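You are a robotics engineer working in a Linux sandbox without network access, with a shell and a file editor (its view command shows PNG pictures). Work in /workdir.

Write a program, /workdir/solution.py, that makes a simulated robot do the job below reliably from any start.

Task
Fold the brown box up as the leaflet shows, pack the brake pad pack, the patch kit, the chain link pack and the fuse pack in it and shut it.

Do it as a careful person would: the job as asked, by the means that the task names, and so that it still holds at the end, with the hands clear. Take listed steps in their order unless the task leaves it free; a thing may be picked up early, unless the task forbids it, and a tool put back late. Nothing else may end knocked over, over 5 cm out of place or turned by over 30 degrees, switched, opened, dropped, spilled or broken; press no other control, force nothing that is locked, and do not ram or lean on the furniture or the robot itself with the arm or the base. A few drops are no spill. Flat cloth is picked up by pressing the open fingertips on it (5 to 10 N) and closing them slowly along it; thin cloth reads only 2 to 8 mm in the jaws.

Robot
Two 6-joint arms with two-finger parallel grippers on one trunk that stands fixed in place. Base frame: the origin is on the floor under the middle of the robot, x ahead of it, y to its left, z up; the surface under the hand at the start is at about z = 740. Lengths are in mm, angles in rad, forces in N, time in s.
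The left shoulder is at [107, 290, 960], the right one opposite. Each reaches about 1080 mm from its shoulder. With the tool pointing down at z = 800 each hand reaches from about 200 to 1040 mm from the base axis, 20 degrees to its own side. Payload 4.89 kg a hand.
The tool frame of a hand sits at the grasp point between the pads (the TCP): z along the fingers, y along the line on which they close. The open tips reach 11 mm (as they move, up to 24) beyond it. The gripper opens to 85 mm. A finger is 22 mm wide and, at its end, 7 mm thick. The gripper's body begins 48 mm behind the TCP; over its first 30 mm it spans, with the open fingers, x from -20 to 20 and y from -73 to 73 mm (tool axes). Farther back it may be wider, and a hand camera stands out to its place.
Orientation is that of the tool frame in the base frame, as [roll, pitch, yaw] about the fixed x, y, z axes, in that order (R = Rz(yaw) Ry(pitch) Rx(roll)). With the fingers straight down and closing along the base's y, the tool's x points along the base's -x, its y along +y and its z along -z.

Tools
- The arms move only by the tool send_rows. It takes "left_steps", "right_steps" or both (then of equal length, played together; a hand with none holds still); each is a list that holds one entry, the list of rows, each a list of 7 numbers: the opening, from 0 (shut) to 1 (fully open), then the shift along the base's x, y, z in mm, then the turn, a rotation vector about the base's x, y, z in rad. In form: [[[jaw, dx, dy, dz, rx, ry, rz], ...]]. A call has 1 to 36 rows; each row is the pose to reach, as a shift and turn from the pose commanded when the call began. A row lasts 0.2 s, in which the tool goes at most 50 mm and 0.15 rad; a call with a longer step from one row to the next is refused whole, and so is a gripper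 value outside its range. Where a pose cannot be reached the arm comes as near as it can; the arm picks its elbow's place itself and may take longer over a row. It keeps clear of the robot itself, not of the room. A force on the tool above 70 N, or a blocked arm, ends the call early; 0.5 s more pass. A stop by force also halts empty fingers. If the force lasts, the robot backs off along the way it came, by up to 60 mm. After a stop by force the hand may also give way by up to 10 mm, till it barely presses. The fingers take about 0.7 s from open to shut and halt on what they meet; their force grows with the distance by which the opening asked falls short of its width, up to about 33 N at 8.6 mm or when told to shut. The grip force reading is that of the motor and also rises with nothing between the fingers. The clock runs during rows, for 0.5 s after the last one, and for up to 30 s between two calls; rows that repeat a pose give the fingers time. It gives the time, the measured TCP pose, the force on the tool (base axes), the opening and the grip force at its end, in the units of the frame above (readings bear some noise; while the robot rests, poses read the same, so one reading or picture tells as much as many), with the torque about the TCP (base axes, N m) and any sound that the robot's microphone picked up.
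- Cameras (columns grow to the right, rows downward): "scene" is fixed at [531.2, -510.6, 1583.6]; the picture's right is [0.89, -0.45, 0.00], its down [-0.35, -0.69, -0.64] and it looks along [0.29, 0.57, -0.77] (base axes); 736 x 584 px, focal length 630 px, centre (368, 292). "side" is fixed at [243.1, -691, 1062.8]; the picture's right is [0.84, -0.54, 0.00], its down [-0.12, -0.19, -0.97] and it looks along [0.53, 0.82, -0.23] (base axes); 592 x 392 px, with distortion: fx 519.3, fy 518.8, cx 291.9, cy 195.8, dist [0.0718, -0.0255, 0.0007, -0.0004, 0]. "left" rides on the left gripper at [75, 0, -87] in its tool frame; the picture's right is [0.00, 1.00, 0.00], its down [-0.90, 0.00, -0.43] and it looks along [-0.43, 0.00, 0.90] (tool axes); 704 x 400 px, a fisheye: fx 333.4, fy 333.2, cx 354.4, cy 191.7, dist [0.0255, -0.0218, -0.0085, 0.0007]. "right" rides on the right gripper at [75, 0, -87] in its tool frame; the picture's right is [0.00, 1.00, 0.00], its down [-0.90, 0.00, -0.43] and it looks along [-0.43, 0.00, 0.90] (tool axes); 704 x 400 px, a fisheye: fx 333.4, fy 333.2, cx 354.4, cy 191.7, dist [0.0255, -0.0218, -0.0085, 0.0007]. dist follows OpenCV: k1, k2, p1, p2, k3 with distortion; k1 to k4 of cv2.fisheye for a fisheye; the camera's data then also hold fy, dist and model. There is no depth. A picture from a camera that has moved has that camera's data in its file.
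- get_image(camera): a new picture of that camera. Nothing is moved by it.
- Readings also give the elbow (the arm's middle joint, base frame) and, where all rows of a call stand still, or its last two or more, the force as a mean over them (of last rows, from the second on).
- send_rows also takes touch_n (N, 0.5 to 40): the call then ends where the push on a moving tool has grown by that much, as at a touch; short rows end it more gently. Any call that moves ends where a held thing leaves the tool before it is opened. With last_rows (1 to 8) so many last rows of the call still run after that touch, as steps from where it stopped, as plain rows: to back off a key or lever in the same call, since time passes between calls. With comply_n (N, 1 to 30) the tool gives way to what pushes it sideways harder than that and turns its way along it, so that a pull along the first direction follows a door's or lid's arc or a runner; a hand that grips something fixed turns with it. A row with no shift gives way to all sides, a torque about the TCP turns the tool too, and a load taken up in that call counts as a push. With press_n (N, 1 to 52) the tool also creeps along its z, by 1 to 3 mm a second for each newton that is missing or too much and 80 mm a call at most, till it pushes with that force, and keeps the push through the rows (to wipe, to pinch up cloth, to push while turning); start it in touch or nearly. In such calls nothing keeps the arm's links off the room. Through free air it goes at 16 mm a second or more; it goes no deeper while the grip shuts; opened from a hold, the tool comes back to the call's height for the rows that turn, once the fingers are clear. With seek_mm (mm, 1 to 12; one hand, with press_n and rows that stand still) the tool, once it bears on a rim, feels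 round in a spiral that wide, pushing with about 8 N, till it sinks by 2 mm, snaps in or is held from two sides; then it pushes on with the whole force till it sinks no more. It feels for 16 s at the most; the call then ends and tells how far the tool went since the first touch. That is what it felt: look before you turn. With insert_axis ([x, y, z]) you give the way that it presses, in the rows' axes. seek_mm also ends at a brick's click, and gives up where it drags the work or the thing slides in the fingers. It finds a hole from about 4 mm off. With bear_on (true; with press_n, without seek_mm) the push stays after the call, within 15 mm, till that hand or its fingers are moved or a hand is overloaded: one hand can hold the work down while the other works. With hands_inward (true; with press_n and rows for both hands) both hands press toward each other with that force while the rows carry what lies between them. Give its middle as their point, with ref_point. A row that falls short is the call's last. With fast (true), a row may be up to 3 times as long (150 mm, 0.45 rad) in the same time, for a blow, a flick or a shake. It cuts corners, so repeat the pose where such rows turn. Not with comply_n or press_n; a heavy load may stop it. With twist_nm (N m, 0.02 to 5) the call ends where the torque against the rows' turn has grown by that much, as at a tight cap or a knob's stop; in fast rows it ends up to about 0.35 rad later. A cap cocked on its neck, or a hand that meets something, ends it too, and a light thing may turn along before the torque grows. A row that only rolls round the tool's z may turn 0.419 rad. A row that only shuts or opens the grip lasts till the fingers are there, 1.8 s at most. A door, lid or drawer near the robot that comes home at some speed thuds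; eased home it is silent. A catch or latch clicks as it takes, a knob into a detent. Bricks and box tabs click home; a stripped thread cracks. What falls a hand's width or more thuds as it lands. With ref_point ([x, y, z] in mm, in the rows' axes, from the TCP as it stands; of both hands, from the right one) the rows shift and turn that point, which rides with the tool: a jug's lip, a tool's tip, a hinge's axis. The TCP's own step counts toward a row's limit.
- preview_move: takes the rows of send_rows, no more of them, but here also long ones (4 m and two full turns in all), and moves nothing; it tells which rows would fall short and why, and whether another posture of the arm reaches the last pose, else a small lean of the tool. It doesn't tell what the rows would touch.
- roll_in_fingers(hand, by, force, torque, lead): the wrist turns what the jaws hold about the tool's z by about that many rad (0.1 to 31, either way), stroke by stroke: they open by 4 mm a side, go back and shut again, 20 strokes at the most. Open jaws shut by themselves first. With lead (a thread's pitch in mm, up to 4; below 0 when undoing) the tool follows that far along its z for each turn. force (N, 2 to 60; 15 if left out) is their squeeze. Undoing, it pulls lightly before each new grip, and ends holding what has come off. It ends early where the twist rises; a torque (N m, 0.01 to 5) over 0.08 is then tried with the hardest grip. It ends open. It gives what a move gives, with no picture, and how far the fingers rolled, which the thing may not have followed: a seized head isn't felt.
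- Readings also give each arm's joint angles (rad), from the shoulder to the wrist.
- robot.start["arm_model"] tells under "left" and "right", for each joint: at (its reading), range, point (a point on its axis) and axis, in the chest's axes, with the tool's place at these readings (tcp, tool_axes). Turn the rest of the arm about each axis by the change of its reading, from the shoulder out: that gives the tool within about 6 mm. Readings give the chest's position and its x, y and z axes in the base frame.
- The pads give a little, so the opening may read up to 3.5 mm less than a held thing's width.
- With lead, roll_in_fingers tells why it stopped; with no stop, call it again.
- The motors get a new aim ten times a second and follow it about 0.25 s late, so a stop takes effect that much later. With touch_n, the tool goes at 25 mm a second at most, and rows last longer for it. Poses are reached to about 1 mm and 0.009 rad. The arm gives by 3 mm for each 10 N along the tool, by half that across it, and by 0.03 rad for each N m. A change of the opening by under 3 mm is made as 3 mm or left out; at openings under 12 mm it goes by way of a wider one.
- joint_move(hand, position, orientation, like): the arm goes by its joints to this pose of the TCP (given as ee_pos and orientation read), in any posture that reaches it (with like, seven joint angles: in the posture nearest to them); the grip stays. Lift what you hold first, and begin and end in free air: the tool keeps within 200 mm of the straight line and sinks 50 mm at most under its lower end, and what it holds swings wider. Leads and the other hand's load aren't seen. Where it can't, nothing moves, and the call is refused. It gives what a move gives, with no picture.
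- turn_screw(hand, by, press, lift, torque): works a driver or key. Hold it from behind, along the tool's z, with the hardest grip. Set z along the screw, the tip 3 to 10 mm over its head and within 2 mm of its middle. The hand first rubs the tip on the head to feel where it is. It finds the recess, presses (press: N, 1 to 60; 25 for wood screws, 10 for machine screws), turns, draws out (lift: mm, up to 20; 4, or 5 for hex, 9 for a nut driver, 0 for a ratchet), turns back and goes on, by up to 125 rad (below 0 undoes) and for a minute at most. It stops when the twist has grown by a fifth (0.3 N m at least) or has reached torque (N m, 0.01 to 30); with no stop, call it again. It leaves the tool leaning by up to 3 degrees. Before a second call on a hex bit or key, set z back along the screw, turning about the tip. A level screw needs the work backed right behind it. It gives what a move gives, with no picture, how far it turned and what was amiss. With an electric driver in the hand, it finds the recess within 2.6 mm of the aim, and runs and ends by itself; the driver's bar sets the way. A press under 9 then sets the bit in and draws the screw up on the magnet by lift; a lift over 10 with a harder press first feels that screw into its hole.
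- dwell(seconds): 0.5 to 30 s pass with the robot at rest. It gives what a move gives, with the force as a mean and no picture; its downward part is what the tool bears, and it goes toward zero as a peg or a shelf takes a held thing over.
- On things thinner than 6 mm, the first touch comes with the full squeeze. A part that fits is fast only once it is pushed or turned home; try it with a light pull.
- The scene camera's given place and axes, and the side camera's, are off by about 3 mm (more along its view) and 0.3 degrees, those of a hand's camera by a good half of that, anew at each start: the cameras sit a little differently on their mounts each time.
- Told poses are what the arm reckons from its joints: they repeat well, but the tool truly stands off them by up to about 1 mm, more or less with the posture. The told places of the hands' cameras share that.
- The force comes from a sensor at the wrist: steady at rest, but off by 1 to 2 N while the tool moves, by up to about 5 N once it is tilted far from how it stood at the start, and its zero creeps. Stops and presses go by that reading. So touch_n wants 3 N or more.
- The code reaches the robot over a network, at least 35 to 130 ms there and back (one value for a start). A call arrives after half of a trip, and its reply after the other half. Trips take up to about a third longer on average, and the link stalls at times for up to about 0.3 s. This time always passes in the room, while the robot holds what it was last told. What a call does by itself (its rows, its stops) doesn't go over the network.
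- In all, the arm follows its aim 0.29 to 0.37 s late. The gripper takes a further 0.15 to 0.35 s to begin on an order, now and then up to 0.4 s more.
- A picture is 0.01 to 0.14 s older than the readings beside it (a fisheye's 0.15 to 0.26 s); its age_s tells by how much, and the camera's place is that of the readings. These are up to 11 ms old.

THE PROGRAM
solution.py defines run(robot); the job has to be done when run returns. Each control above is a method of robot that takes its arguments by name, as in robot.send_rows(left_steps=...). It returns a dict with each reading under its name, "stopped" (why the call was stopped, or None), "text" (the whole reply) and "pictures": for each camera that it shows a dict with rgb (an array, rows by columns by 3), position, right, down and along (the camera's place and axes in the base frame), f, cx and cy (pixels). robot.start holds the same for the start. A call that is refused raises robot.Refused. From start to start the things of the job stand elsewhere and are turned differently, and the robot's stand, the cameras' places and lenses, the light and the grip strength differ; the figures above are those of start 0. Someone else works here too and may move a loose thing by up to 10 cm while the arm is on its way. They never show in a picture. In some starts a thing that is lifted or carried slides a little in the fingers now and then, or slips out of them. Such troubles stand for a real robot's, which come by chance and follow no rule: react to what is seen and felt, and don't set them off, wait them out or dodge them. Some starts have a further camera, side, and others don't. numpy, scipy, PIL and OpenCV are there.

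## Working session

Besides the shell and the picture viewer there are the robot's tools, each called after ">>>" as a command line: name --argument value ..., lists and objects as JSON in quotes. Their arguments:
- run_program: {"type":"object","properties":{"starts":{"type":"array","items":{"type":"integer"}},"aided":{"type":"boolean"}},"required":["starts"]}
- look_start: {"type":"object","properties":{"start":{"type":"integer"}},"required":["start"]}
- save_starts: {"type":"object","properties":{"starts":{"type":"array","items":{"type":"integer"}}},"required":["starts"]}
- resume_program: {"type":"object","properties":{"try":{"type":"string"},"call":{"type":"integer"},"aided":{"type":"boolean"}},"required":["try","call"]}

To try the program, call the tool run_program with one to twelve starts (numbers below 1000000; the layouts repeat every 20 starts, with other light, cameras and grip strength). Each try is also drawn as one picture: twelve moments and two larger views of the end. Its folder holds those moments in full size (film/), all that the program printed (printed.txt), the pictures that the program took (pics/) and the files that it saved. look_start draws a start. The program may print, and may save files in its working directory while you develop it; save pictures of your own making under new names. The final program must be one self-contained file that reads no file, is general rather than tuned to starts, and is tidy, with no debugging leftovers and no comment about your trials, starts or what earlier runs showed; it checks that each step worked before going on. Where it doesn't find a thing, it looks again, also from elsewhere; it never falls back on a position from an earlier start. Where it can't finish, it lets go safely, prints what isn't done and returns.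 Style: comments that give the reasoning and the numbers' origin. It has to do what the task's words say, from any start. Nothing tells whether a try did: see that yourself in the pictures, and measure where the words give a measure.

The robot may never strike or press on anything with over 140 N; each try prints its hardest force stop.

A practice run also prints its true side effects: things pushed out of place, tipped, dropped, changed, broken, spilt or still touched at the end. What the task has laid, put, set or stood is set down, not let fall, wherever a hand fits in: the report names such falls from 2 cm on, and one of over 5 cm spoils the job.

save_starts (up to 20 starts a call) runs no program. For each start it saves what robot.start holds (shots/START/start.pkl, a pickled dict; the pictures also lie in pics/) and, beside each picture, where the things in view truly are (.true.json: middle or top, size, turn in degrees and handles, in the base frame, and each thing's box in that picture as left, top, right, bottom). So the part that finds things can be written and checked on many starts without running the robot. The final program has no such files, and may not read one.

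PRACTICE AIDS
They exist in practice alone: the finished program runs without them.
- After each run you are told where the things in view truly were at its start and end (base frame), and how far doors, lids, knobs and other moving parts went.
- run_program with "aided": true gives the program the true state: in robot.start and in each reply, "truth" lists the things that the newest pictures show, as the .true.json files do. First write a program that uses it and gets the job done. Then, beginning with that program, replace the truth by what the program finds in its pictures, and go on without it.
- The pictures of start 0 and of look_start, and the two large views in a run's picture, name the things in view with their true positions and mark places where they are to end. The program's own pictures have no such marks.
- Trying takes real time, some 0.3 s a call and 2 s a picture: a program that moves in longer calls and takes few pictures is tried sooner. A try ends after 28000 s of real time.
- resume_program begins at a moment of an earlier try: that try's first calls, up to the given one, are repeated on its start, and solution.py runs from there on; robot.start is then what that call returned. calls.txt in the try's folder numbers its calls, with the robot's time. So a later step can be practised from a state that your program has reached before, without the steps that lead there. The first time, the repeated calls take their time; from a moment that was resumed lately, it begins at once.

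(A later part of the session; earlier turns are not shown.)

```bash
cd /workdir && ls && wc -l src/* && cat src/a_model.py src/b_vision.py
```

```text
dev
lg
pics
runs
shots
solution.py
src
start0
tr.py
v
  171 src/a_model.py
  245 src/b_vision.py
  125 src/c_motion.py
  129 src/d_plan.py
  553 src/e_job.py
 1223 total
"""Fold a mailer box up from its flat blank, pack four packs in it and shut it.

The blank is light and slides under 0.3 N, so one hand pins it to the table while the other folds.
The hand cameras measure the box anew after every pinning and check every fold.

Lengths are in mm, angles in degrees, forces in N. The box's frame has its origin on the table under
the middle of the box's floor: u points to the far side wall, v to the front wall (the left hand's
end, with the lid at the right hand's end) and z up.
"""
import math
import re
from collections import namedtuple

import cv2
import numpy as np
from scipy.optimize import least_squares
from scipy.spatial.transform import Rotation

UP = np.array([0.0, 0.0, 1.0])


class Trouble(Exception):
    """A step did not go as expected."""


def require(condition, complaint):
    if not condition:
        raise Trouble(complaint)


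def turned(rotation_vector):
    """Rotation matrix for a rotation vector given in degrees."""
    return cv2.Rodrigues(np.radians(np.asarray(rotation_vector, float)))[0]


def heading(angle):
    return np.array([math.cos(math.radians(angle)), math.sin(math.radians(angle))])


def wrapped(angle, period=360):
    return (angle + period / 2) % period - period / 2


def along_outline(corners, spacing):
    """Points about `spacing` apart round a closed outline, and the outline's direction at each."""
    points, directions = [], []
    for a, b in zip(corners, np.roll(corners, -1, axis=0)):
        length = np.linalg.norm(b - a)
        count = max(1, round(length / spacing))
        points += [a + (b - a) * (i + 0.5) / count for i in range(count)]
        directions += [(b - a) / length] * count
    return np.array(points), np.array(directions)


# ------------------------------------------------------------------------------------------------
# The things. Their sizes were measured on pictures of them.
# ------------------------------------------------------------------------------------------------

CARD = 3.0          # thickness; the creases lie at half of it
WALL_HEIGHT = 51.0
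HALF_U, HALF_V = 96.5, 86.5     # the floor, from its middle to the creases

# A panel turns up about the crease through `hinge`; flat, it extends `length` from there along `out`.
Panel = namedtuple('Panel', 'parent hinge out length outline')


def cut_blank():
    """The blank's panels, parents first, with their outlines as they lie flat."""
    panels = {}

    def add(name, parent, hinge, out, outline):
        hinge, out, outline = (np.array(x, float) for x in (hinge, out, outline))
        panels[name] = Panel(parent, hinge, out, ((outline - hinge) @ out).max(), outline)

    def mirrored(half):
        return half + [(-u, v) for u, v in reversed(half)]

    add('floor', None, (0, 0), (0, 1), mirrored([(HALF_U, -HALF_V), (HALF_U, HALF_V)]))
    add('front wall', 'floor', (0, HALF_V), (0, 1), mirrored([(HALF_U, HALF_V), (HALF_U, 136)]))
    add('wall top', 'front wall', (0, 136), (0, 1), mirrored([(93.5, 136), (93.5, 142)]))
    add('inner wall', 'wall top', (0, 142), (0, 1), mirrored([(93.5, 142), (90.5, 190)]))
    add('back wall', 'floor', (0, -HALF_V), (0, -1), mirrored([(HALF_U, -HALF_V), (HALF_U, -135.7)]))
    add('lid', 'back wall', (0, -135.7), (0, -1), mirrored([(92, -135.7), (92, -298.7)]))
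    add('flap', 'lid', (0, -298.7), (0, -1), mirrored([(87, -298.7), (76, -339)]))
    for which, sign in (('near', -1), ('far', 1)):
        def sided(outline):
            return [(sign * u, v) for u, v in outline]

        side = f'{which} side'
        add(side, 'floor', (sign * HALF_U, 0), (sign, 0),
            sided([(HALF_U, -83.3), (145.5, -83.3), (145.5, 83.3), (HALF_U, 83.3)]))
        add(f'{which} back ear', side, (sign * 121, -83.3), (0, -1),
            sided([(99.2, -83.3), (143.5, -83.3), (143.5, -122), (134, -138.7), (99.2, -138.7)]))
        add(f'{which} front ear', side, (sign * 121, 83.3), (0, 1),
            sided([(99.2, 83.3), (143.5, 83.3), (143.5, 123), (134, 142), (99.2, 142)]))
        add(f'{which} wing', 'lid', (sign * 92, -230), (sign, 0),
            sided([(92, -142), (104, -145.3), (115, -154), (133, -186), (133, -275.5), (92, -291.5)]))
    return panels


PANELS = cut_blank()
RIMS = {name: along_outline(panel.outline, 6) for name, panel in PANELS.items()}

# Length, width and height, and the colour as the least log ratios of one channel to another.
R, G, B = range(3)
PACKS = {
    'brake pad pack': ((66, 46, 20), {(R, G): 0.6, (R, B): 0.6}),
    'patch kit': ((72, 36, 21), {(G, R): 0.4, (G, B): 0.1}),
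    'chain link pack': ((54, 38, 18), {(R, B): 1.0, (G, B): 0.8}),
    'fuse pack': ((56, 40, 19), {(B, R): 0.55, (B, G): 0.3}),
}


class Frame:
    """A place on the table: an origin and a turn about the vertical."""

    def __init__(self, origin, yaw):
        self.origin, self.yaw = np.array(origin, float), yaw
        self.axes = turned(UP * yaw)

    def world(self, points):
        return np.asarray(points, float) @ self.axes.T + self.origin

    def local(self, points):
        return (np.asarray(points, float) - self.origin) @ self.axes


class Box(Frame):
    """Where the box lies and how far each crease is folded."""

    def __init__(self, origin, yaw, folds=()):
        super().__init__(origin, yaw)
        self.folds = {**dict.fromkeys(PANELS, 0.0), **dict(folds)}

    def folded(self, folds):
        return Box(self.origin, self.yaw, {**self.folds, **folds})

    def placements(self):
        """For each panel the turn and shift that take it from the flat blank into the base frame."""
        placed = {None: (self.axes, self.origin + UP * CARD / 2)}
        for name, panel in PANELS.items():
            axes, shift = placed[panel.parent]
            fold = turned(np.array([panel.out[1], -panel.out[0], 0]) * self.folds[name])
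            hinge = np.append(panel.hinge, 0)
            placed[name] = (axes @ fold, shift + axes @ (hinge - fold @ hinge))
        del placed[None]
        return placed

    def rims(self):
        """Points round all panels at mid thickness, with the rim's direction and the panel's normal."""
        parts = [(RIMS[name][0] @ axes[:, :2].T + shift, RIMS[name][1] @ axes[:, :2].T,
                  np.tile(axes[:, 2], (len(RIMS[name][0]), 1)))
                 for name, (axes, shift) in self.placements().items()]
        return [np.concatenate(part) for part in zip(*parts)]


class Pack(Frame):
    """A pack as it rests: the origin under its middle, `size` along its own axes, longest side first."""

    def __init__(self, origin, yaw, size):
        super().__init__(origin, yaw)
        self.size = np.array(size, float)

    def corners(self):
        return self.world([self.size * (x, y, z) for z in (0, 1)
                           for x, y in ((-0.5, -0.5), (0.5, -0.5), (0.5, 0.5), (-0.5, 0.5))])

    def gap_to(self, points):
        """How far the nearest of these points lies outside the pack, seen from above."""
        outside = np.abs(self.local(points)[:, :2]) - self.size[:2] / 2
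        return (np.linalg.norm(np.maximum(outside, 0), axis=1) + np.minimum(outside.max(axis=1), 0)).min()


# ------------------------------------------------------------------------------------------------
# Seeing
# ------------------------------------------------------------------------------------------------

CARD_WARMTH = 0.48      # log(red / blue) of the card over the grey table's, in light and shadow alike
DARK = 38               # below this brightness lie the black fingers and the lens's rim
MOUNT_SPREAD = np.array([2, 2, 3, 0.2, 0.2, 0.2])   # how far a hand camera may sit off its told place


def log_colour(picture):
    """The logarithm makes colour ratios independent of shadows; the 6 keeps black from being noise."""
    return np.log(cv2.GaussianBlur(picture['rgb'].astype(np.float32), (0, 0), 0.7) + 6)


def read(image, pixels, outside=0.0):
    """Sample an image at a 2-d array of pixel positions."""
    pixels = (pixels - 0.5).astype(np.float32)
    return cv2.remap(image, pixels[..., 0], pixels[..., 1], cv2.INTER_LINEAR, borderValue=outside)


class Camera:
    """What is learnt about one hand camera: its colour cast and how it sits on its mount."""

    def __init__(self, picture):
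        # The commonest near-grey colour of a picture of the table is the table's own.
        colour = log_colour(picture)
        lit = colour[colour.mean(axis=2) > math.log(1.5 * DARK)]
        warmth = lit[:, R] - lit[:, B]
        counts, bins = np.histogram(warmth, np.arange(-0.36, 0.25, 0.03))
        grey = np.median(lit[np.abs(warmth - bins[counts.argmax()] - 0.015) < 0.03], axis=0)
        self.cast = grey - grey.mean()
        self.mount = np.zeros(6)    # a shift and a turn, in the camera's own axes


class View:
    """One picture of a hand's fisheye camera."""

    def __init__(self, picture, camera):
        self.picture, self.camera = picture, camera
        self.position = np.array(picture['position'], float)
        self.axes = np.array([picture['right'], picture['down'], picture['along']], float)
        self.colour = log_colour(picture) - camera.cast
        self.light = self.colour.mean(axis=2)
        self.lit = (self.light > math.log(DARK + 6)).astype(np.float32)
        warmth = self.colour[..., R] - self.colour[..., B]
        # 1 on card and 0 on the table; the red and the yellow pack are far warmer than card.
        self.card = (np.clip(warmth / CARD_WARMTH, 0, 1) * (warmth < 2 * CARD_WARMTH)).astype(np.float32)

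    def project(self, points, mount=None):
        mount = self.camera.mount if mount is None else mount
        seen = ((points - self.position) @ self.axes.T - mount[:3]) @ turned(mount[3:])
        radius = np.hypot(seen[..., 0], seen[..., 1]) + 1e-9
        angle = np.arctan2(radius, seen[..., 2])
        # The lens's polynomial holds within the picture, which ends at 1.1 rad.
        bent = angle * np.polyval([*self.picture['dist'][::-1], 1], np.minimum(angle, 1.2) ** 2)
        return (seen[..., :2] * (bent / radius)[..., None] * (self.picture['f'], self.picture['fy'])
                + (self.picture['cx'], self.picture['cy']))

    def on_level(self, pixels, z):
        """The points at height z that these pixels show (the lens taken as ideal: a first guess)."""
        bent = (np.asarray(pixels, float) - (self.picture['cx'], self.picture['cy'])) / self.picture['f']
        angle = np.linalg.norm(bent, axis=-1, keepdims=True) + 1e-9
        rays = np.concatenate([bent / angle * np.sin(angle), np.cos(angle)], axis=-1) @ self.axes
        return self.position + rays * (z - self.position[2]) / np.minimum(rays[..., 2:], -0.1)

    def silhouette(self, box):
        mask = np.zeros(self.card.shape, np.float32)
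        for name, (axes, shift) in box.placements().items():
            outline = self.project(RIMS[name][0] @ axes[:, :2].T + shift) - 0.5
            cv2.fillPoly(mask, [np.round(outline * 8).astype(np.int32)], 1, shift=3)
        # The closing covers the slits between the panels.
        return cv2.morphologyEx(mask, cv2.MORPH_CLOSE, np.ones((5, 5), np.uint8))


def table_grid(centre, half_size, cell):
    """Points on the level of `centre`, x along the first index and y along the second."""
    offsets = np.arange(-half_size, half_size + cell / 2, cell)
    x, y = np.meshgrid(offsets, offsets, indexing='ij')
    return np.stack([x, y, 0 * x], axis=-1) + centre


def spot_box(views, guess, shift, turn):
    """Coarse search within `shift` and `turn` of a guess: card inside the outline, none round it."""
    cell, size = 5, 400     # the blank reaches 350 from the box's origin
    turns = np.arange(-turn, turn + 1, 3)
    scores = 0
    for view in views:
        pixels = view.project(table_grid(guess.origin, size + shift, cell))
        seen = read((view.card - 0.5) * view.lit, pixels)
        # The box as it would cover the table from this camera.
        shape = np.zeros((2 * size // cell + 1,) * 2, np.float32)
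        for name, (axes, offset) in guess.placements().items():
            corners = PANELS[name].outline @ axes[:, :2].T + offset - view.position
            corners *= (guess.origin[2] - view.position[2]) / np.minimum(corners[:, 2:], -20)
            cells = (corners + view.position - guess.origin + size)[:, 1::-1] / cell
            cv2.fillPoly(shape, [np.round(cells * 8).astype(np.int32)], 1, shift=3)
        template = 3 * shape - 2 * cv2.dilate(shape, np.ones((9, 9), np.uint8))
        middle = (size / cell, size / cell)
        scores = scores + np.array([cv2.matchTemplate(
            seen, cv2.warpAffine(template, cv2.getRotationMatrix2D(middle, float(angle), 1), shape.shape),
            cv2.TM_CCORR) for angle in turns])
    k, i, j = np.unravel_index(scores.argmax(), scores.shape)
    return Box(guess.origin + (i * cell - shift, j * cell - shift, 0), wrapped(guess.yaw + turns[k]), guess.folds)


# The rim points `index` on the panel faces `face` were seen at `pixels`, with these outward normals.
Marks = namedtuple('Marks', 'index face pixels normals expected')


def find_marks(view, box, search):
    """Where the card gives way to the table, within `search` pixels of the box's expected outline."""
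    points, directions, faces = box.rims()
    pixels = view.project(points)
    normals = (view.project(points + directions) - pixels)[:, ::-1] * (1, -1)
    normals /= np.linalg.norm(normals, axis=1, keepdims=True) + 1e-9
    probes = pixels[:, None] + normals[:, None] * np.array([-3, 3, -7, 7])[:, None]
    covered = read(view.silhouette(box), probes, outside=0.5)
    outward = np.where(covered[:, 0] > covered[:, 1], 1, -1)
    on_outline = ((np.abs(covered[:, 0] - covered[:, 1]) > 0.9) & (covered[:, 2:].min(axis=1) == 0)
                  & (read(view.lit, probes).min(axis=1) > 0.5))
    index = np.flatnonzero(on_outline)
    if not len(index):
        return Marks(index, np.zeros(0), np.zeros((0, 2)), np.zeros((0, 2)), 0)
    normals = normals[index] * outward[index, None]
    # Of the card's two faces, the outline follows the one that lies farther out in the picture.
    half = (view.project(points[index] + faces[index] * CARD / 2) - pixels[index])
    face = np.sign((half * normals).sum(axis=1))
    pixels = pixels[index] + half * face[:, None]

    offsets = np.arange(-search - 3, search + 3.1, 0.5)
    line = pixels[:, None] + normals[:, None] * offsets[:, None]
    card, lit = read(view.card, line, outside=0.5), read(view.lit, line)
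    # A crossing of the half level counts if there is card 3 px inside it and bare table 3 px outside.
    before, after = card[:, 6:-7], card[:, 7:-6]
    crossing = ((before >= 0.5) & (after < 0.5) & (card[:, :-13] > 0.7) & (card[:, 13:] < 0.3)
                & (lit[:, 13:] > 0.9))
    found = offsets[6:-7] + 0.5 * (before - 0.5) / np.maximum(before - after, 1e-6)
    nearest = np.where(crossing, np.abs(found), np.inf).argmin(axis=1)
    rows = np.flatnonzero(crossing.any(axis=1))
    pixels = pixels[rows] + normals[rows] * found[rows, nearest[rows], None]
    return Marks(index[rows], face[rows], pixels, normals[rows], len(index))


# `spread` is the uncertainty of the box's place, `share` the part of the outline found where expected.
Fit = namedtuple('Fit', 'box mounts matched share spread')


def fit_box(views, guess, loose, level=False, cameras=()):
    """Fit the box's outline to the pictures.

    loose: the folds to fit, each with how far it may be off the guess.
    level: also fit the table's height.
    cameras: also fit how these sit on their mounts.
    """
    spreads = np.concatenate([[50, 50, 30 if level else 1e-3, 20], list(loose.values()),
                              *[MOUNT_SPREAD] * len(cameras)])

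    def unpack(scaled):
        x = scaled * spreads
        folds = {name: guess.folds[name] + change for name, change in zip(loose, x[4:])}
        mounts = dict(zip(cameras, x[4 + len(loose):].reshape(-1, 6)))
        return Box(guess.origin + x[:3], guess.yaw + x[3], {**guess.folds, **folds}), mounts

    def misses(scaled):
        box, mounts = unpack(scaled)
        points, _, faces = box.rims()
        return np.concatenate([
            ((view.project(points[m.index] + faces[m.index] * m.face[:, None] * CARD / 2,
                           mounts.get(view.camera)) - m.pixels) * m.normals).sum(axis=1)
            for view, m in zip(views, marks)])

    scaled = np.zeros(len(spreads))
    for search in (14, 8, 4, 3):
        marks = [find_marks(view, unpack(scaled)[0], search) for view in views]
        miss = misses(scaled)
        slopes = np.array([(misses(scaled + 1e-4 * unit) - miss) / 1e-4 for unit in np.eye(len(scaled))]).T
        change = np.zeros(len(scaled))
        for _ in range(6):
            # Cauchy weights mute stray marks. Neighbouring marks share their errors, so four count as one.
            weights = 0.25 / (1 + ((miss + slopes @ change) / (search / 4)) ** 2)
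            information = slopes.T @ (slopes * weights[:, None]) + np.eye(len(scaled))
            change = -np.linalg.solve(information, slopes.T @ (weights * miss) + scaled)
        scaled = scaled + change
    matched = int((np.abs(misses(scaled)) < 1.5).sum())
    x, y, _, yaw = np.sqrt(np.diag(np.linalg.inv(information)))[:4] * spreads[:4]
    return Fit(*unpack(scaled), matched, matched / max(1, sum(m.expected for m in marks)),
               max(x, y, math.radians(yaw) * HALF_U))


def find_pack(view, name, level, plausible):
    """The pack resting at that level, and how badly (px) it fits the picture; (None, inf) if it is unseen.

    plausible: tells for a place whether the pack may be there, as other things share its colour.
    """
    (length, width, height), ratios = PACKS[name]
    mask = np.all([view.colour[..., a] - view.colour[..., b] > least for (a, b), least in ratios.items()], axis=0)
    # The print cuts a pack's colour into pieces, which the closing joins again; specks go first.
    mask = cv2.morphologyEx(cv2.medianBlur(mask.astype(np.uint8), 3), cv2.MORPH_CLOSE, np.ones((7, 7), np.uint8))
    best = None, math.inf
    for contour in cv2.findContours(mask, cv2.RETR_EXTERNAL, cv2.CHAIN_APPROX_SIMPLE)[0]:
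        hull = cv2.convexHull(contour)
        middle = view.on_level(hull[:, 0].mean(axis=0), level + height / 2)
        area = cv2.contourArea(hull) * (np.linalg.norm(middle - view.position) / view.picture['f']) ** 2
        if not 0.25 < area / (length * width) < 2.5 or not plausible(middle):
            continue
        rim = hull[:, 0] + 0.5
        rim = np.concatenate([np.linspace(a, b, 1 + int(np.linalg.norm(b - a) / 3), endpoint=False)
                              for a, b in zip(rim, np.roll(rim, -1, axis=0))])

        def misses(x, size):
            """How far the rim lies outside the pack's outline; blur eats about 1.3 px of the colour."""
            corners = view.project(Pack((x[0], x[1], level), x[2], size).corners())
            corners = corners[cv2.convexHull(corners.astype(np.float32), returnPoints=False)[:, 0]]
            normals = (np.roll(corners, -1, axis=0) - corners)[:, ::-1] * (1, -1)
            normals /= np.linalg.norm(normals, axis=1, keepdims=True) + 1e-9
            return (rim @ normals.T - (corners * normals).sum(axis=1)).max(axis=1) + 1.3

        # A pack that has fallen may rest on its side or its end; that is believed only on a better fit.
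        for size, doubt in (((length, width, height), 0), ((length, height, width), 0.7), ((width, height, length), 0.7)):
            for yaw in (0, 45, 90, 135):
                fit = least_squares(misses, (middle[0], middle[1], yaw), loss='soft_l1', max_nfev=25, args=(size,))
                error = np.abs(fit.fun).mean() + doubt
                if error < best[1]:
                    best = Pack((fit.x[0], fit.x[1], level), fit.x[2], size), error
    return best


def find_table_edge(views, axis, positions, span, level):
    """Which of `positions` on this base axis has the longest straight drop in brightness over `span`.

    The positions run outward. Beyond the table's front edge lies the dark floor, beyond its left edge
    the shaded gap to the wall. Shadows and things make only short or slanting steps.
    """
    outward, across = np.meshgrid(positions, span, indexing='ij')
    grid = np.stack([outward, across][::1 if axis == 0 else -1] + [0 * across + level], axis=-1)
    drops = []
    for view in views:
        pixels = view.project(grid)
        light, card = read(view.light, pixels, outside=np.nan), read(view.card, pixels)
        on_table = (read(view.lit, pixels) > 0.9) & (card < 0.4)
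        drops.append(np.where(on_table[:-4], np.nan_to_num(np.clip(light[:-4] - light[4:], -0.12, 0.12)), 0))
    score = np.hstack(drops).mean(axis=1)
    return positions[score.argmax() + 2], score.max()
```

```bash
cd /workdir && cat src/c_motion.py src/d_plan.py
```

```text
# ------------------------------------------------------------------------------------------------
# Moving
# ------------------------------------------------------------------------------------------------

LEFT, RIGHT = 'left', 'right'
OTHER = {LEFT: RIGHT, RIGHT: LEFT}
OPEN = 85.0
FINGER_HALF_WIDTH = 11.0

# The TCP's place, the tool's axes as columns, and the opening.
Pose = namedtuple('Pose', 'position axes opening')


def tip_length(opening):
    """How far the fingertips reach beyond the TCP: their 57.5 mm links swing it from 11 (open) to 24."""
    return 11 + math.sqrt(57.5 ** 2 - (37 - (85.4 - opening) / 2) ** 2) - 44


def tool_axes(camera, lean=(0, 0)):
    """A tool that points down with its camera toward the heading `camera`, then leans its body along x and y."""
    x = np.append(heading(camera), 0)
    return turned((-lean[1], lean[0], 0)) @ np.column_stack([x, np.cross(-UP, x), -UP])


def tip_pose(frame, point, axes, opening=0.0, offset=(0, 0)):
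    """The pose that puts the fingertips' middle (or the point `offset` from it, in tool axes) at `point`."""
    axes = frame.axes @ axes
    return Pose(frame.world(point) - axes @ (*offset, tip_length(opening)), axes, opening)


def raised(pose, height):
    return pose._replace(position=pose.position + UP * height)


def rotation_between(a, b):
    return Rotation.from_matrix(b @ a.T).as_rotvec()


class Arms:
    """Moves one hand at a time along absolute poses."""

    def __init__(self, robot):
        self.robot, self.reply = robot, robot.start
        self.shoulder = {hand: np.array(robot.start['arm_model'][hand]['point'][0][:2]) for hand in OTHER}
        self.aim = {hand: self.measured(hand) for hand in OTHER}

    def measured(self, hand):
        return Pose(np.array(self.reply[f'{hand}_ee_pos'], float),
                    Rotation.from_euler('xyz', self.reply[f'{hand}_orientation']).as_matrix(),
                    float(np.clip(self.reply[f'{hand}_opening'], 0, OPEN)))

    def tip(self, hand, offset=(0, 0)):
        pose = self.measured(hand)
        return pose.position + pose.axes @ (*offset, tip_length(pose.opening))

    def force(self, hand):
        return np.array(self.reply[f'{hand}_force'], float)

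    def settle(self, hand):
        """Count the next rows from where the hand truly is, which takes out the arm's standing error."""
        self.aim[hand] = self.measured(hand)._replace(opening=self.aim[hand].opening)

    def wait(self, seconds):
        self.reply = self.robot.dwell(seconds=seconds)

    def move(self, hand, poses, step=40, turn=0.13, **options):
        """Go through `poses` by rows of at most `step` mm and `turn` rad; True if a touch ended it."""
        rows, last = [], self.aim[hand]
        for pose in poses:
            shift, swing = pose.position - last.position, rotation_between(last.axes, pose.axes)
            count = max(1, math.ceil(max(np.linalg.norm(shift) / step, np.linalg.norm(swing) / turn)))
            rows += [Pose(last.position + shift * i / count, turned(np.degrees(swing) * i / count) @ last.axes,
                          pose.opening) for i in range(1, count + 1)]
            last = pose
        for start in range(0, len(rows), 36):
            aim, batch = self.aim[hand], rows[start:start + 36]
            steps = [[float(x) for x in (min(1, row.opening / OPEN), *(row.position - aim.position),
                                         *rotation_between(aim.axes, row.axes))] for row in batch]
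            self.reply = self.robot.send_rows(**{f'{hand}_steps': [steps]}, **options)
            self.aim[hand], stopped = batch[-1], self.reply['stopped']
            if stopped or 'press_n' in options:
                self.settle(hand)
            if not stopped:
                continue
            if 'left the tool' in stopped:
                # Card that slides off a finger ends a call as a lost load does: the rest is still to do.
                # Whoever carries something checks the opening afterwards.
                row = re.search(r'row (\d+)', stopped)
                rest = rows[start + min(int(row.group(1)) if row else 1, len(batch) - 1):]
                return len(rest) < len(rows) and self.move(hand, rest, step, turn, **options)
            require('touch_n' in options and 'as was asked' in stopped, f'the {hand} hand was stopped: {stopped}')
            return True
        return False

    def stay(self, hand, rows, opening=None, **options):
        """Keep the pose for some rows, for the fingers to open or shut or for a press to build up."""
        aim = self.aim[hand]
        self.move(hand, [aim if opening is None else aim._replace(opening=opening)] * rows, **options)

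    def rise(self, hand, height):
        """Go straight up, at least far enough to undo a press, which leaves the aim up to 8 mm too deep."""
        self.move(hand, [raised(self.aim[hand], max(20, height - self.tip(hand)[2]))])
        self.settle(hand)

    def travel(self, hand, goal, height):
        """Go to `goal` with the fingertips at `height` or above on the way."""
        def lifted(pose):
            return raised(pose, max(0, height - (pose.position + pose.axes[:, 2] * tip_length(pose.opening))[2]))

        def bearing(pose):
            """The camera's heading, counted from the way to the shoulder; the wrist ends 175 from there."""
            home = self.shoulder[hand] - pose.position[:2]
            return wrapped(math.degrees(math.atan2(*pose.axes[1::-1, 0]) - math.atan2(*home[::-1])))

        start, end = lifted(self.aim[hand]), lifted(goal)
        way = [start, end, goal]
        if abs(bearing(start) - bearing(end)) > 150:
            middle = (start.position + end.position) / 2
            home = math.degrees(math.atan2(*(self.shoulder[hand] - middle[:2])[::-1]))
            way.insert(1, Pose(middle, tool_axes(home + (bearing(start) + bearing(end)) / 2), goal.opening))
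        self.move(hand, way + [goal])
        require(np.linalg.norm(self.measured(hand).position - goal.position) < 6, f'the {hand} hand fell short')
        self.settle(hand)


# ------------------------------------------------------------------------------------------------
# Planning
# ------------------------------------------------------------------------------------------------

TABLE = Frame((0, 0, 740), 0)   # the table's height until a fingertip has felt it
WRIST = 242.0                   # from the TCP back to the wrist's middle (arm model)
REACH = 885.0                   # of the wrist from the shoulder's axis; the stretched arm has 919


def wall_gap(wrist, shoulder, wall):
    """Room between the left forearm and the wall on its left, for these wrist places (x, y).

    By the arm model the forearm's end lies 127 mm left of the wrist and 100 mm back along the arm,
    and its housing adds 65 mm.
    """
    offset = wrist - shoulder
    slant = np.arctan2(offset[..., 1], offset[..., 0]) + np.arcsin(127 / np.maximum(np.linalg.norm(offset, axis=-1), 127))
    return wall - (wrist[..., 1] + 127 * np.cos(slant) - 100 * np.sin(slant) + 65)


def choose_place(box, packs, shoulder, front_edge, wall):
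    """The nearby place for the flat blank where all the work is in reach and has room."""
    shift_x, shift_y, yaw = (a.ravel() for a in np.meshgrid(
        np.arange(-240, 41, 10), np.arange(-80, 121, 10), box.yaw + np.arange(-40, 41, 4)))
    origin = box.origin[:2] + np.column_stack([shift_x, shift_y])
    cos, sin = np.cos(np.radians(yaw)), np.sin(np.radians(yaw))
    axes = np.moveaxis(np.array([[cos, -sin], [sin, cos]]), -1, 0)

    def placed(points):
        return origin[:, None] + np.array(points) @ axes.transpose(0, 2, 1)

    def excess(values):
        return np.maximum(values, 0).max(axis=1)

    # Where the wrists stand farthest out, in the box's frame.
    wrists = {LEFT: placed([(165, 15), (135, 125), (45, -130), (0, 300)]), RIGHT: placed([(135, -125), (152, -230), (62, 20)])}
    cost = sum(10 * excess(np.linalg.norm(wrists[hand] - shoulder[hand], axis=-1) - REACH) for hand in wrists)
    cost += 10 * excess(25 - wall_gap(wrists[LEFT], shoulder[LEFT], wall))
    # The floor and the lid are pressed on, so they must lie on the table; the panels round them may overhang.
    cost += 10 * excess(front_edge + 25 - placed([(-HALF_U, 136), (-HALF_U, -310)])[..., 0])
    # Only the strip that the blank covers now is known to be free. The leaflet may stand right behind
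    # it and the fingers work up to 30 mm beyond the far edge, so that edge should come 45 mm nearer.
    far = (placed([(145, 135), (145, -125), (133, -275)]) - box.origin[:2]) @ box.axes[:2, 0] - (145, 145, 133)
    cost += 10 * excess(far) + excess(far + 45)
    cost += 2 * excess((box.origin[:2] - placed([(0, -339)])) @ box.axes[:2, 1] - 339)
    # The packs stay clear of the blank and of the finger that lifts its front end.
    for pack in packs:
        rim = (along_outline(pack.corners()[:4, :2], 15)[0] - origin[:, None]) @ axes
        for half_width, end in ((146, 142), (94, 193), (15, 222)):
            cost += 5 * excess(12 - np.maximum(np.abs(rim[..., 0]) - half_width, rim[..., 1] - end))
    # The arms have most room between them when the box's near side faces the robot.
    cost += 1.5 * np.abs(yaw - 5) + 0.1 * np.hypot(shift_x, shift_y)
    best = cost.argmin()
    return Frame((*origin[best], box.origin[2]), yaw[best])


# The hand's axes in the pack's frame, the width between the pads, and how awkward that grip is.
Grip = namedtuple('Grip', 'axes width direct cost')
GRIP_PLAY = 6       # between each open pad and the pack
GRIP_HEIGHT = 7     # of the fingertips over the pack's underside


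def finger_gap(pack, camera, opening, obstacles):
    """Room between the fingers (13.5 mm thick) round this pack and the nearest obstacle."""
    footprint = [(x, side * (opening / 2 + y), 0) for x in (-12, 0, 12) for y in (0, 13.5) for side in (-1, 1)]
    points = pack.world(np.array(footprint) @ turned(UP * camera).T)
    return min([other.gap_to(points) for other in obstacles], default=math.inf)


def choose_grip(pack, obstacles, shoulder, wall):
    """The best grip for the left hand. It is direct if the pack can go into the box as it is held.

    Near the wall or far out the hand leans, always about the line on which it closes so that the pads
    stay flat on the pack, and away from its camera so that this stays clear of the table.
    """
    home = math.degrees(math.atan2(*(shoulder - pack.origin[:2])[::-1]))
    grips = []
    for camera in (0, 90, 180, 270):
        across_length = camera % 180 != 0
        width = pack.size[0 if across_length else 1]
        bearing = abs(wrapped(pack.yaw + camera - home))
        crowding = max(0, 2 - finger_gap(pack, camera, width + 2 * GRIP_PLAY, obstacles))
        for lean in range(0, 41, 5):
            axes = tool_axes(camera, -lean * heading(camera))
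            wrist = pack.world(-axes[:, 2] * (WRIST + tip_length(width)))[:2]
            misfit = max(0, np.linalg.norm(wrist - shoulder) - REACH - 15, 20 - wall_gap(wrist, shoulder, wall))
            direct = not across_length and lean == 0
            if bearing < 168:
                grips.append(Grip(axes, width, direct,
                                  20 * (misfit + crowding) + 30 * (not direct) + lean + bearing / 10 + width / 10))
    return min(grips, key=lambda grip: grip.cost)


# Two rows 67 mm apart leave room for a finger between the packs and at each wall.
SLOTS = dict(zip(PACKS, ((-38, -30), (38, 37), (-38, 37), (38, -30))))
USABLE = np.array([(-85, -76), (85, 68)])   # of the floor, clear of the lid's wings and flap


def box_walls(box):
    """The four walls, as obstacles for the fingers."""
    return [Pack(box.world((u, v, 0)), box.yaw, (*size, WALL_HEIGHT)) for u, v, size in (
        (-HALF_U, 0, (3, 176)), (HALF_U, 0, (3, 176)), (0, 83.5, (196, 9)), (0, -84.5, (196, 7)))]


def choose_spot(name, size, box, others, inside):
    """A free spot for a pack: as near as may be to its slot, or else on the table before the front wall."""
    if inside:
        wish, floor, turns = SLOTS[name], CARD, (0, 90)
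        us, vs = np.arange(-62, 63, 4), np.arange(-54, 50, 4)
    else:
        wish, floor, turns = (0, 165), 0, (90, 0)
        us, vs = np.arange(-70, 71, 10), np.arange(155, 226, 10)
    spots = sorted([(*wish, turns[0])] + [(u, v, turn) for u in us for v in vs for turn in turns],
                   key=lambda spot: math.dist(spot[:2], wish) + 20 * (spot[2] != turns[0]))
    for u, v, turn in spots:
        spot = Pack(box.world((u, v, floor)), box.yaw + turn, size)
        rim = along_outline(spot.corners()[:4], 10)[0]
        if (all(other.gap_to(rim) > (5 if inside else 25) for other in others)
                and finger_gap(spot, 0, size[1] + 5, others + box_walls(box)) > 2
                and (not inside or lies_within(spot, box, 4))):
            return spot
    raise Trouble(f'there is no free spot for the {name}')


def lies_within(pack, box, margin=0):
    corners = box.local(pack.corners())[:, :2]
    return bool((corners > USABLE[0] + margin).all() and (corners < USABLE[1] - margin).all())
```

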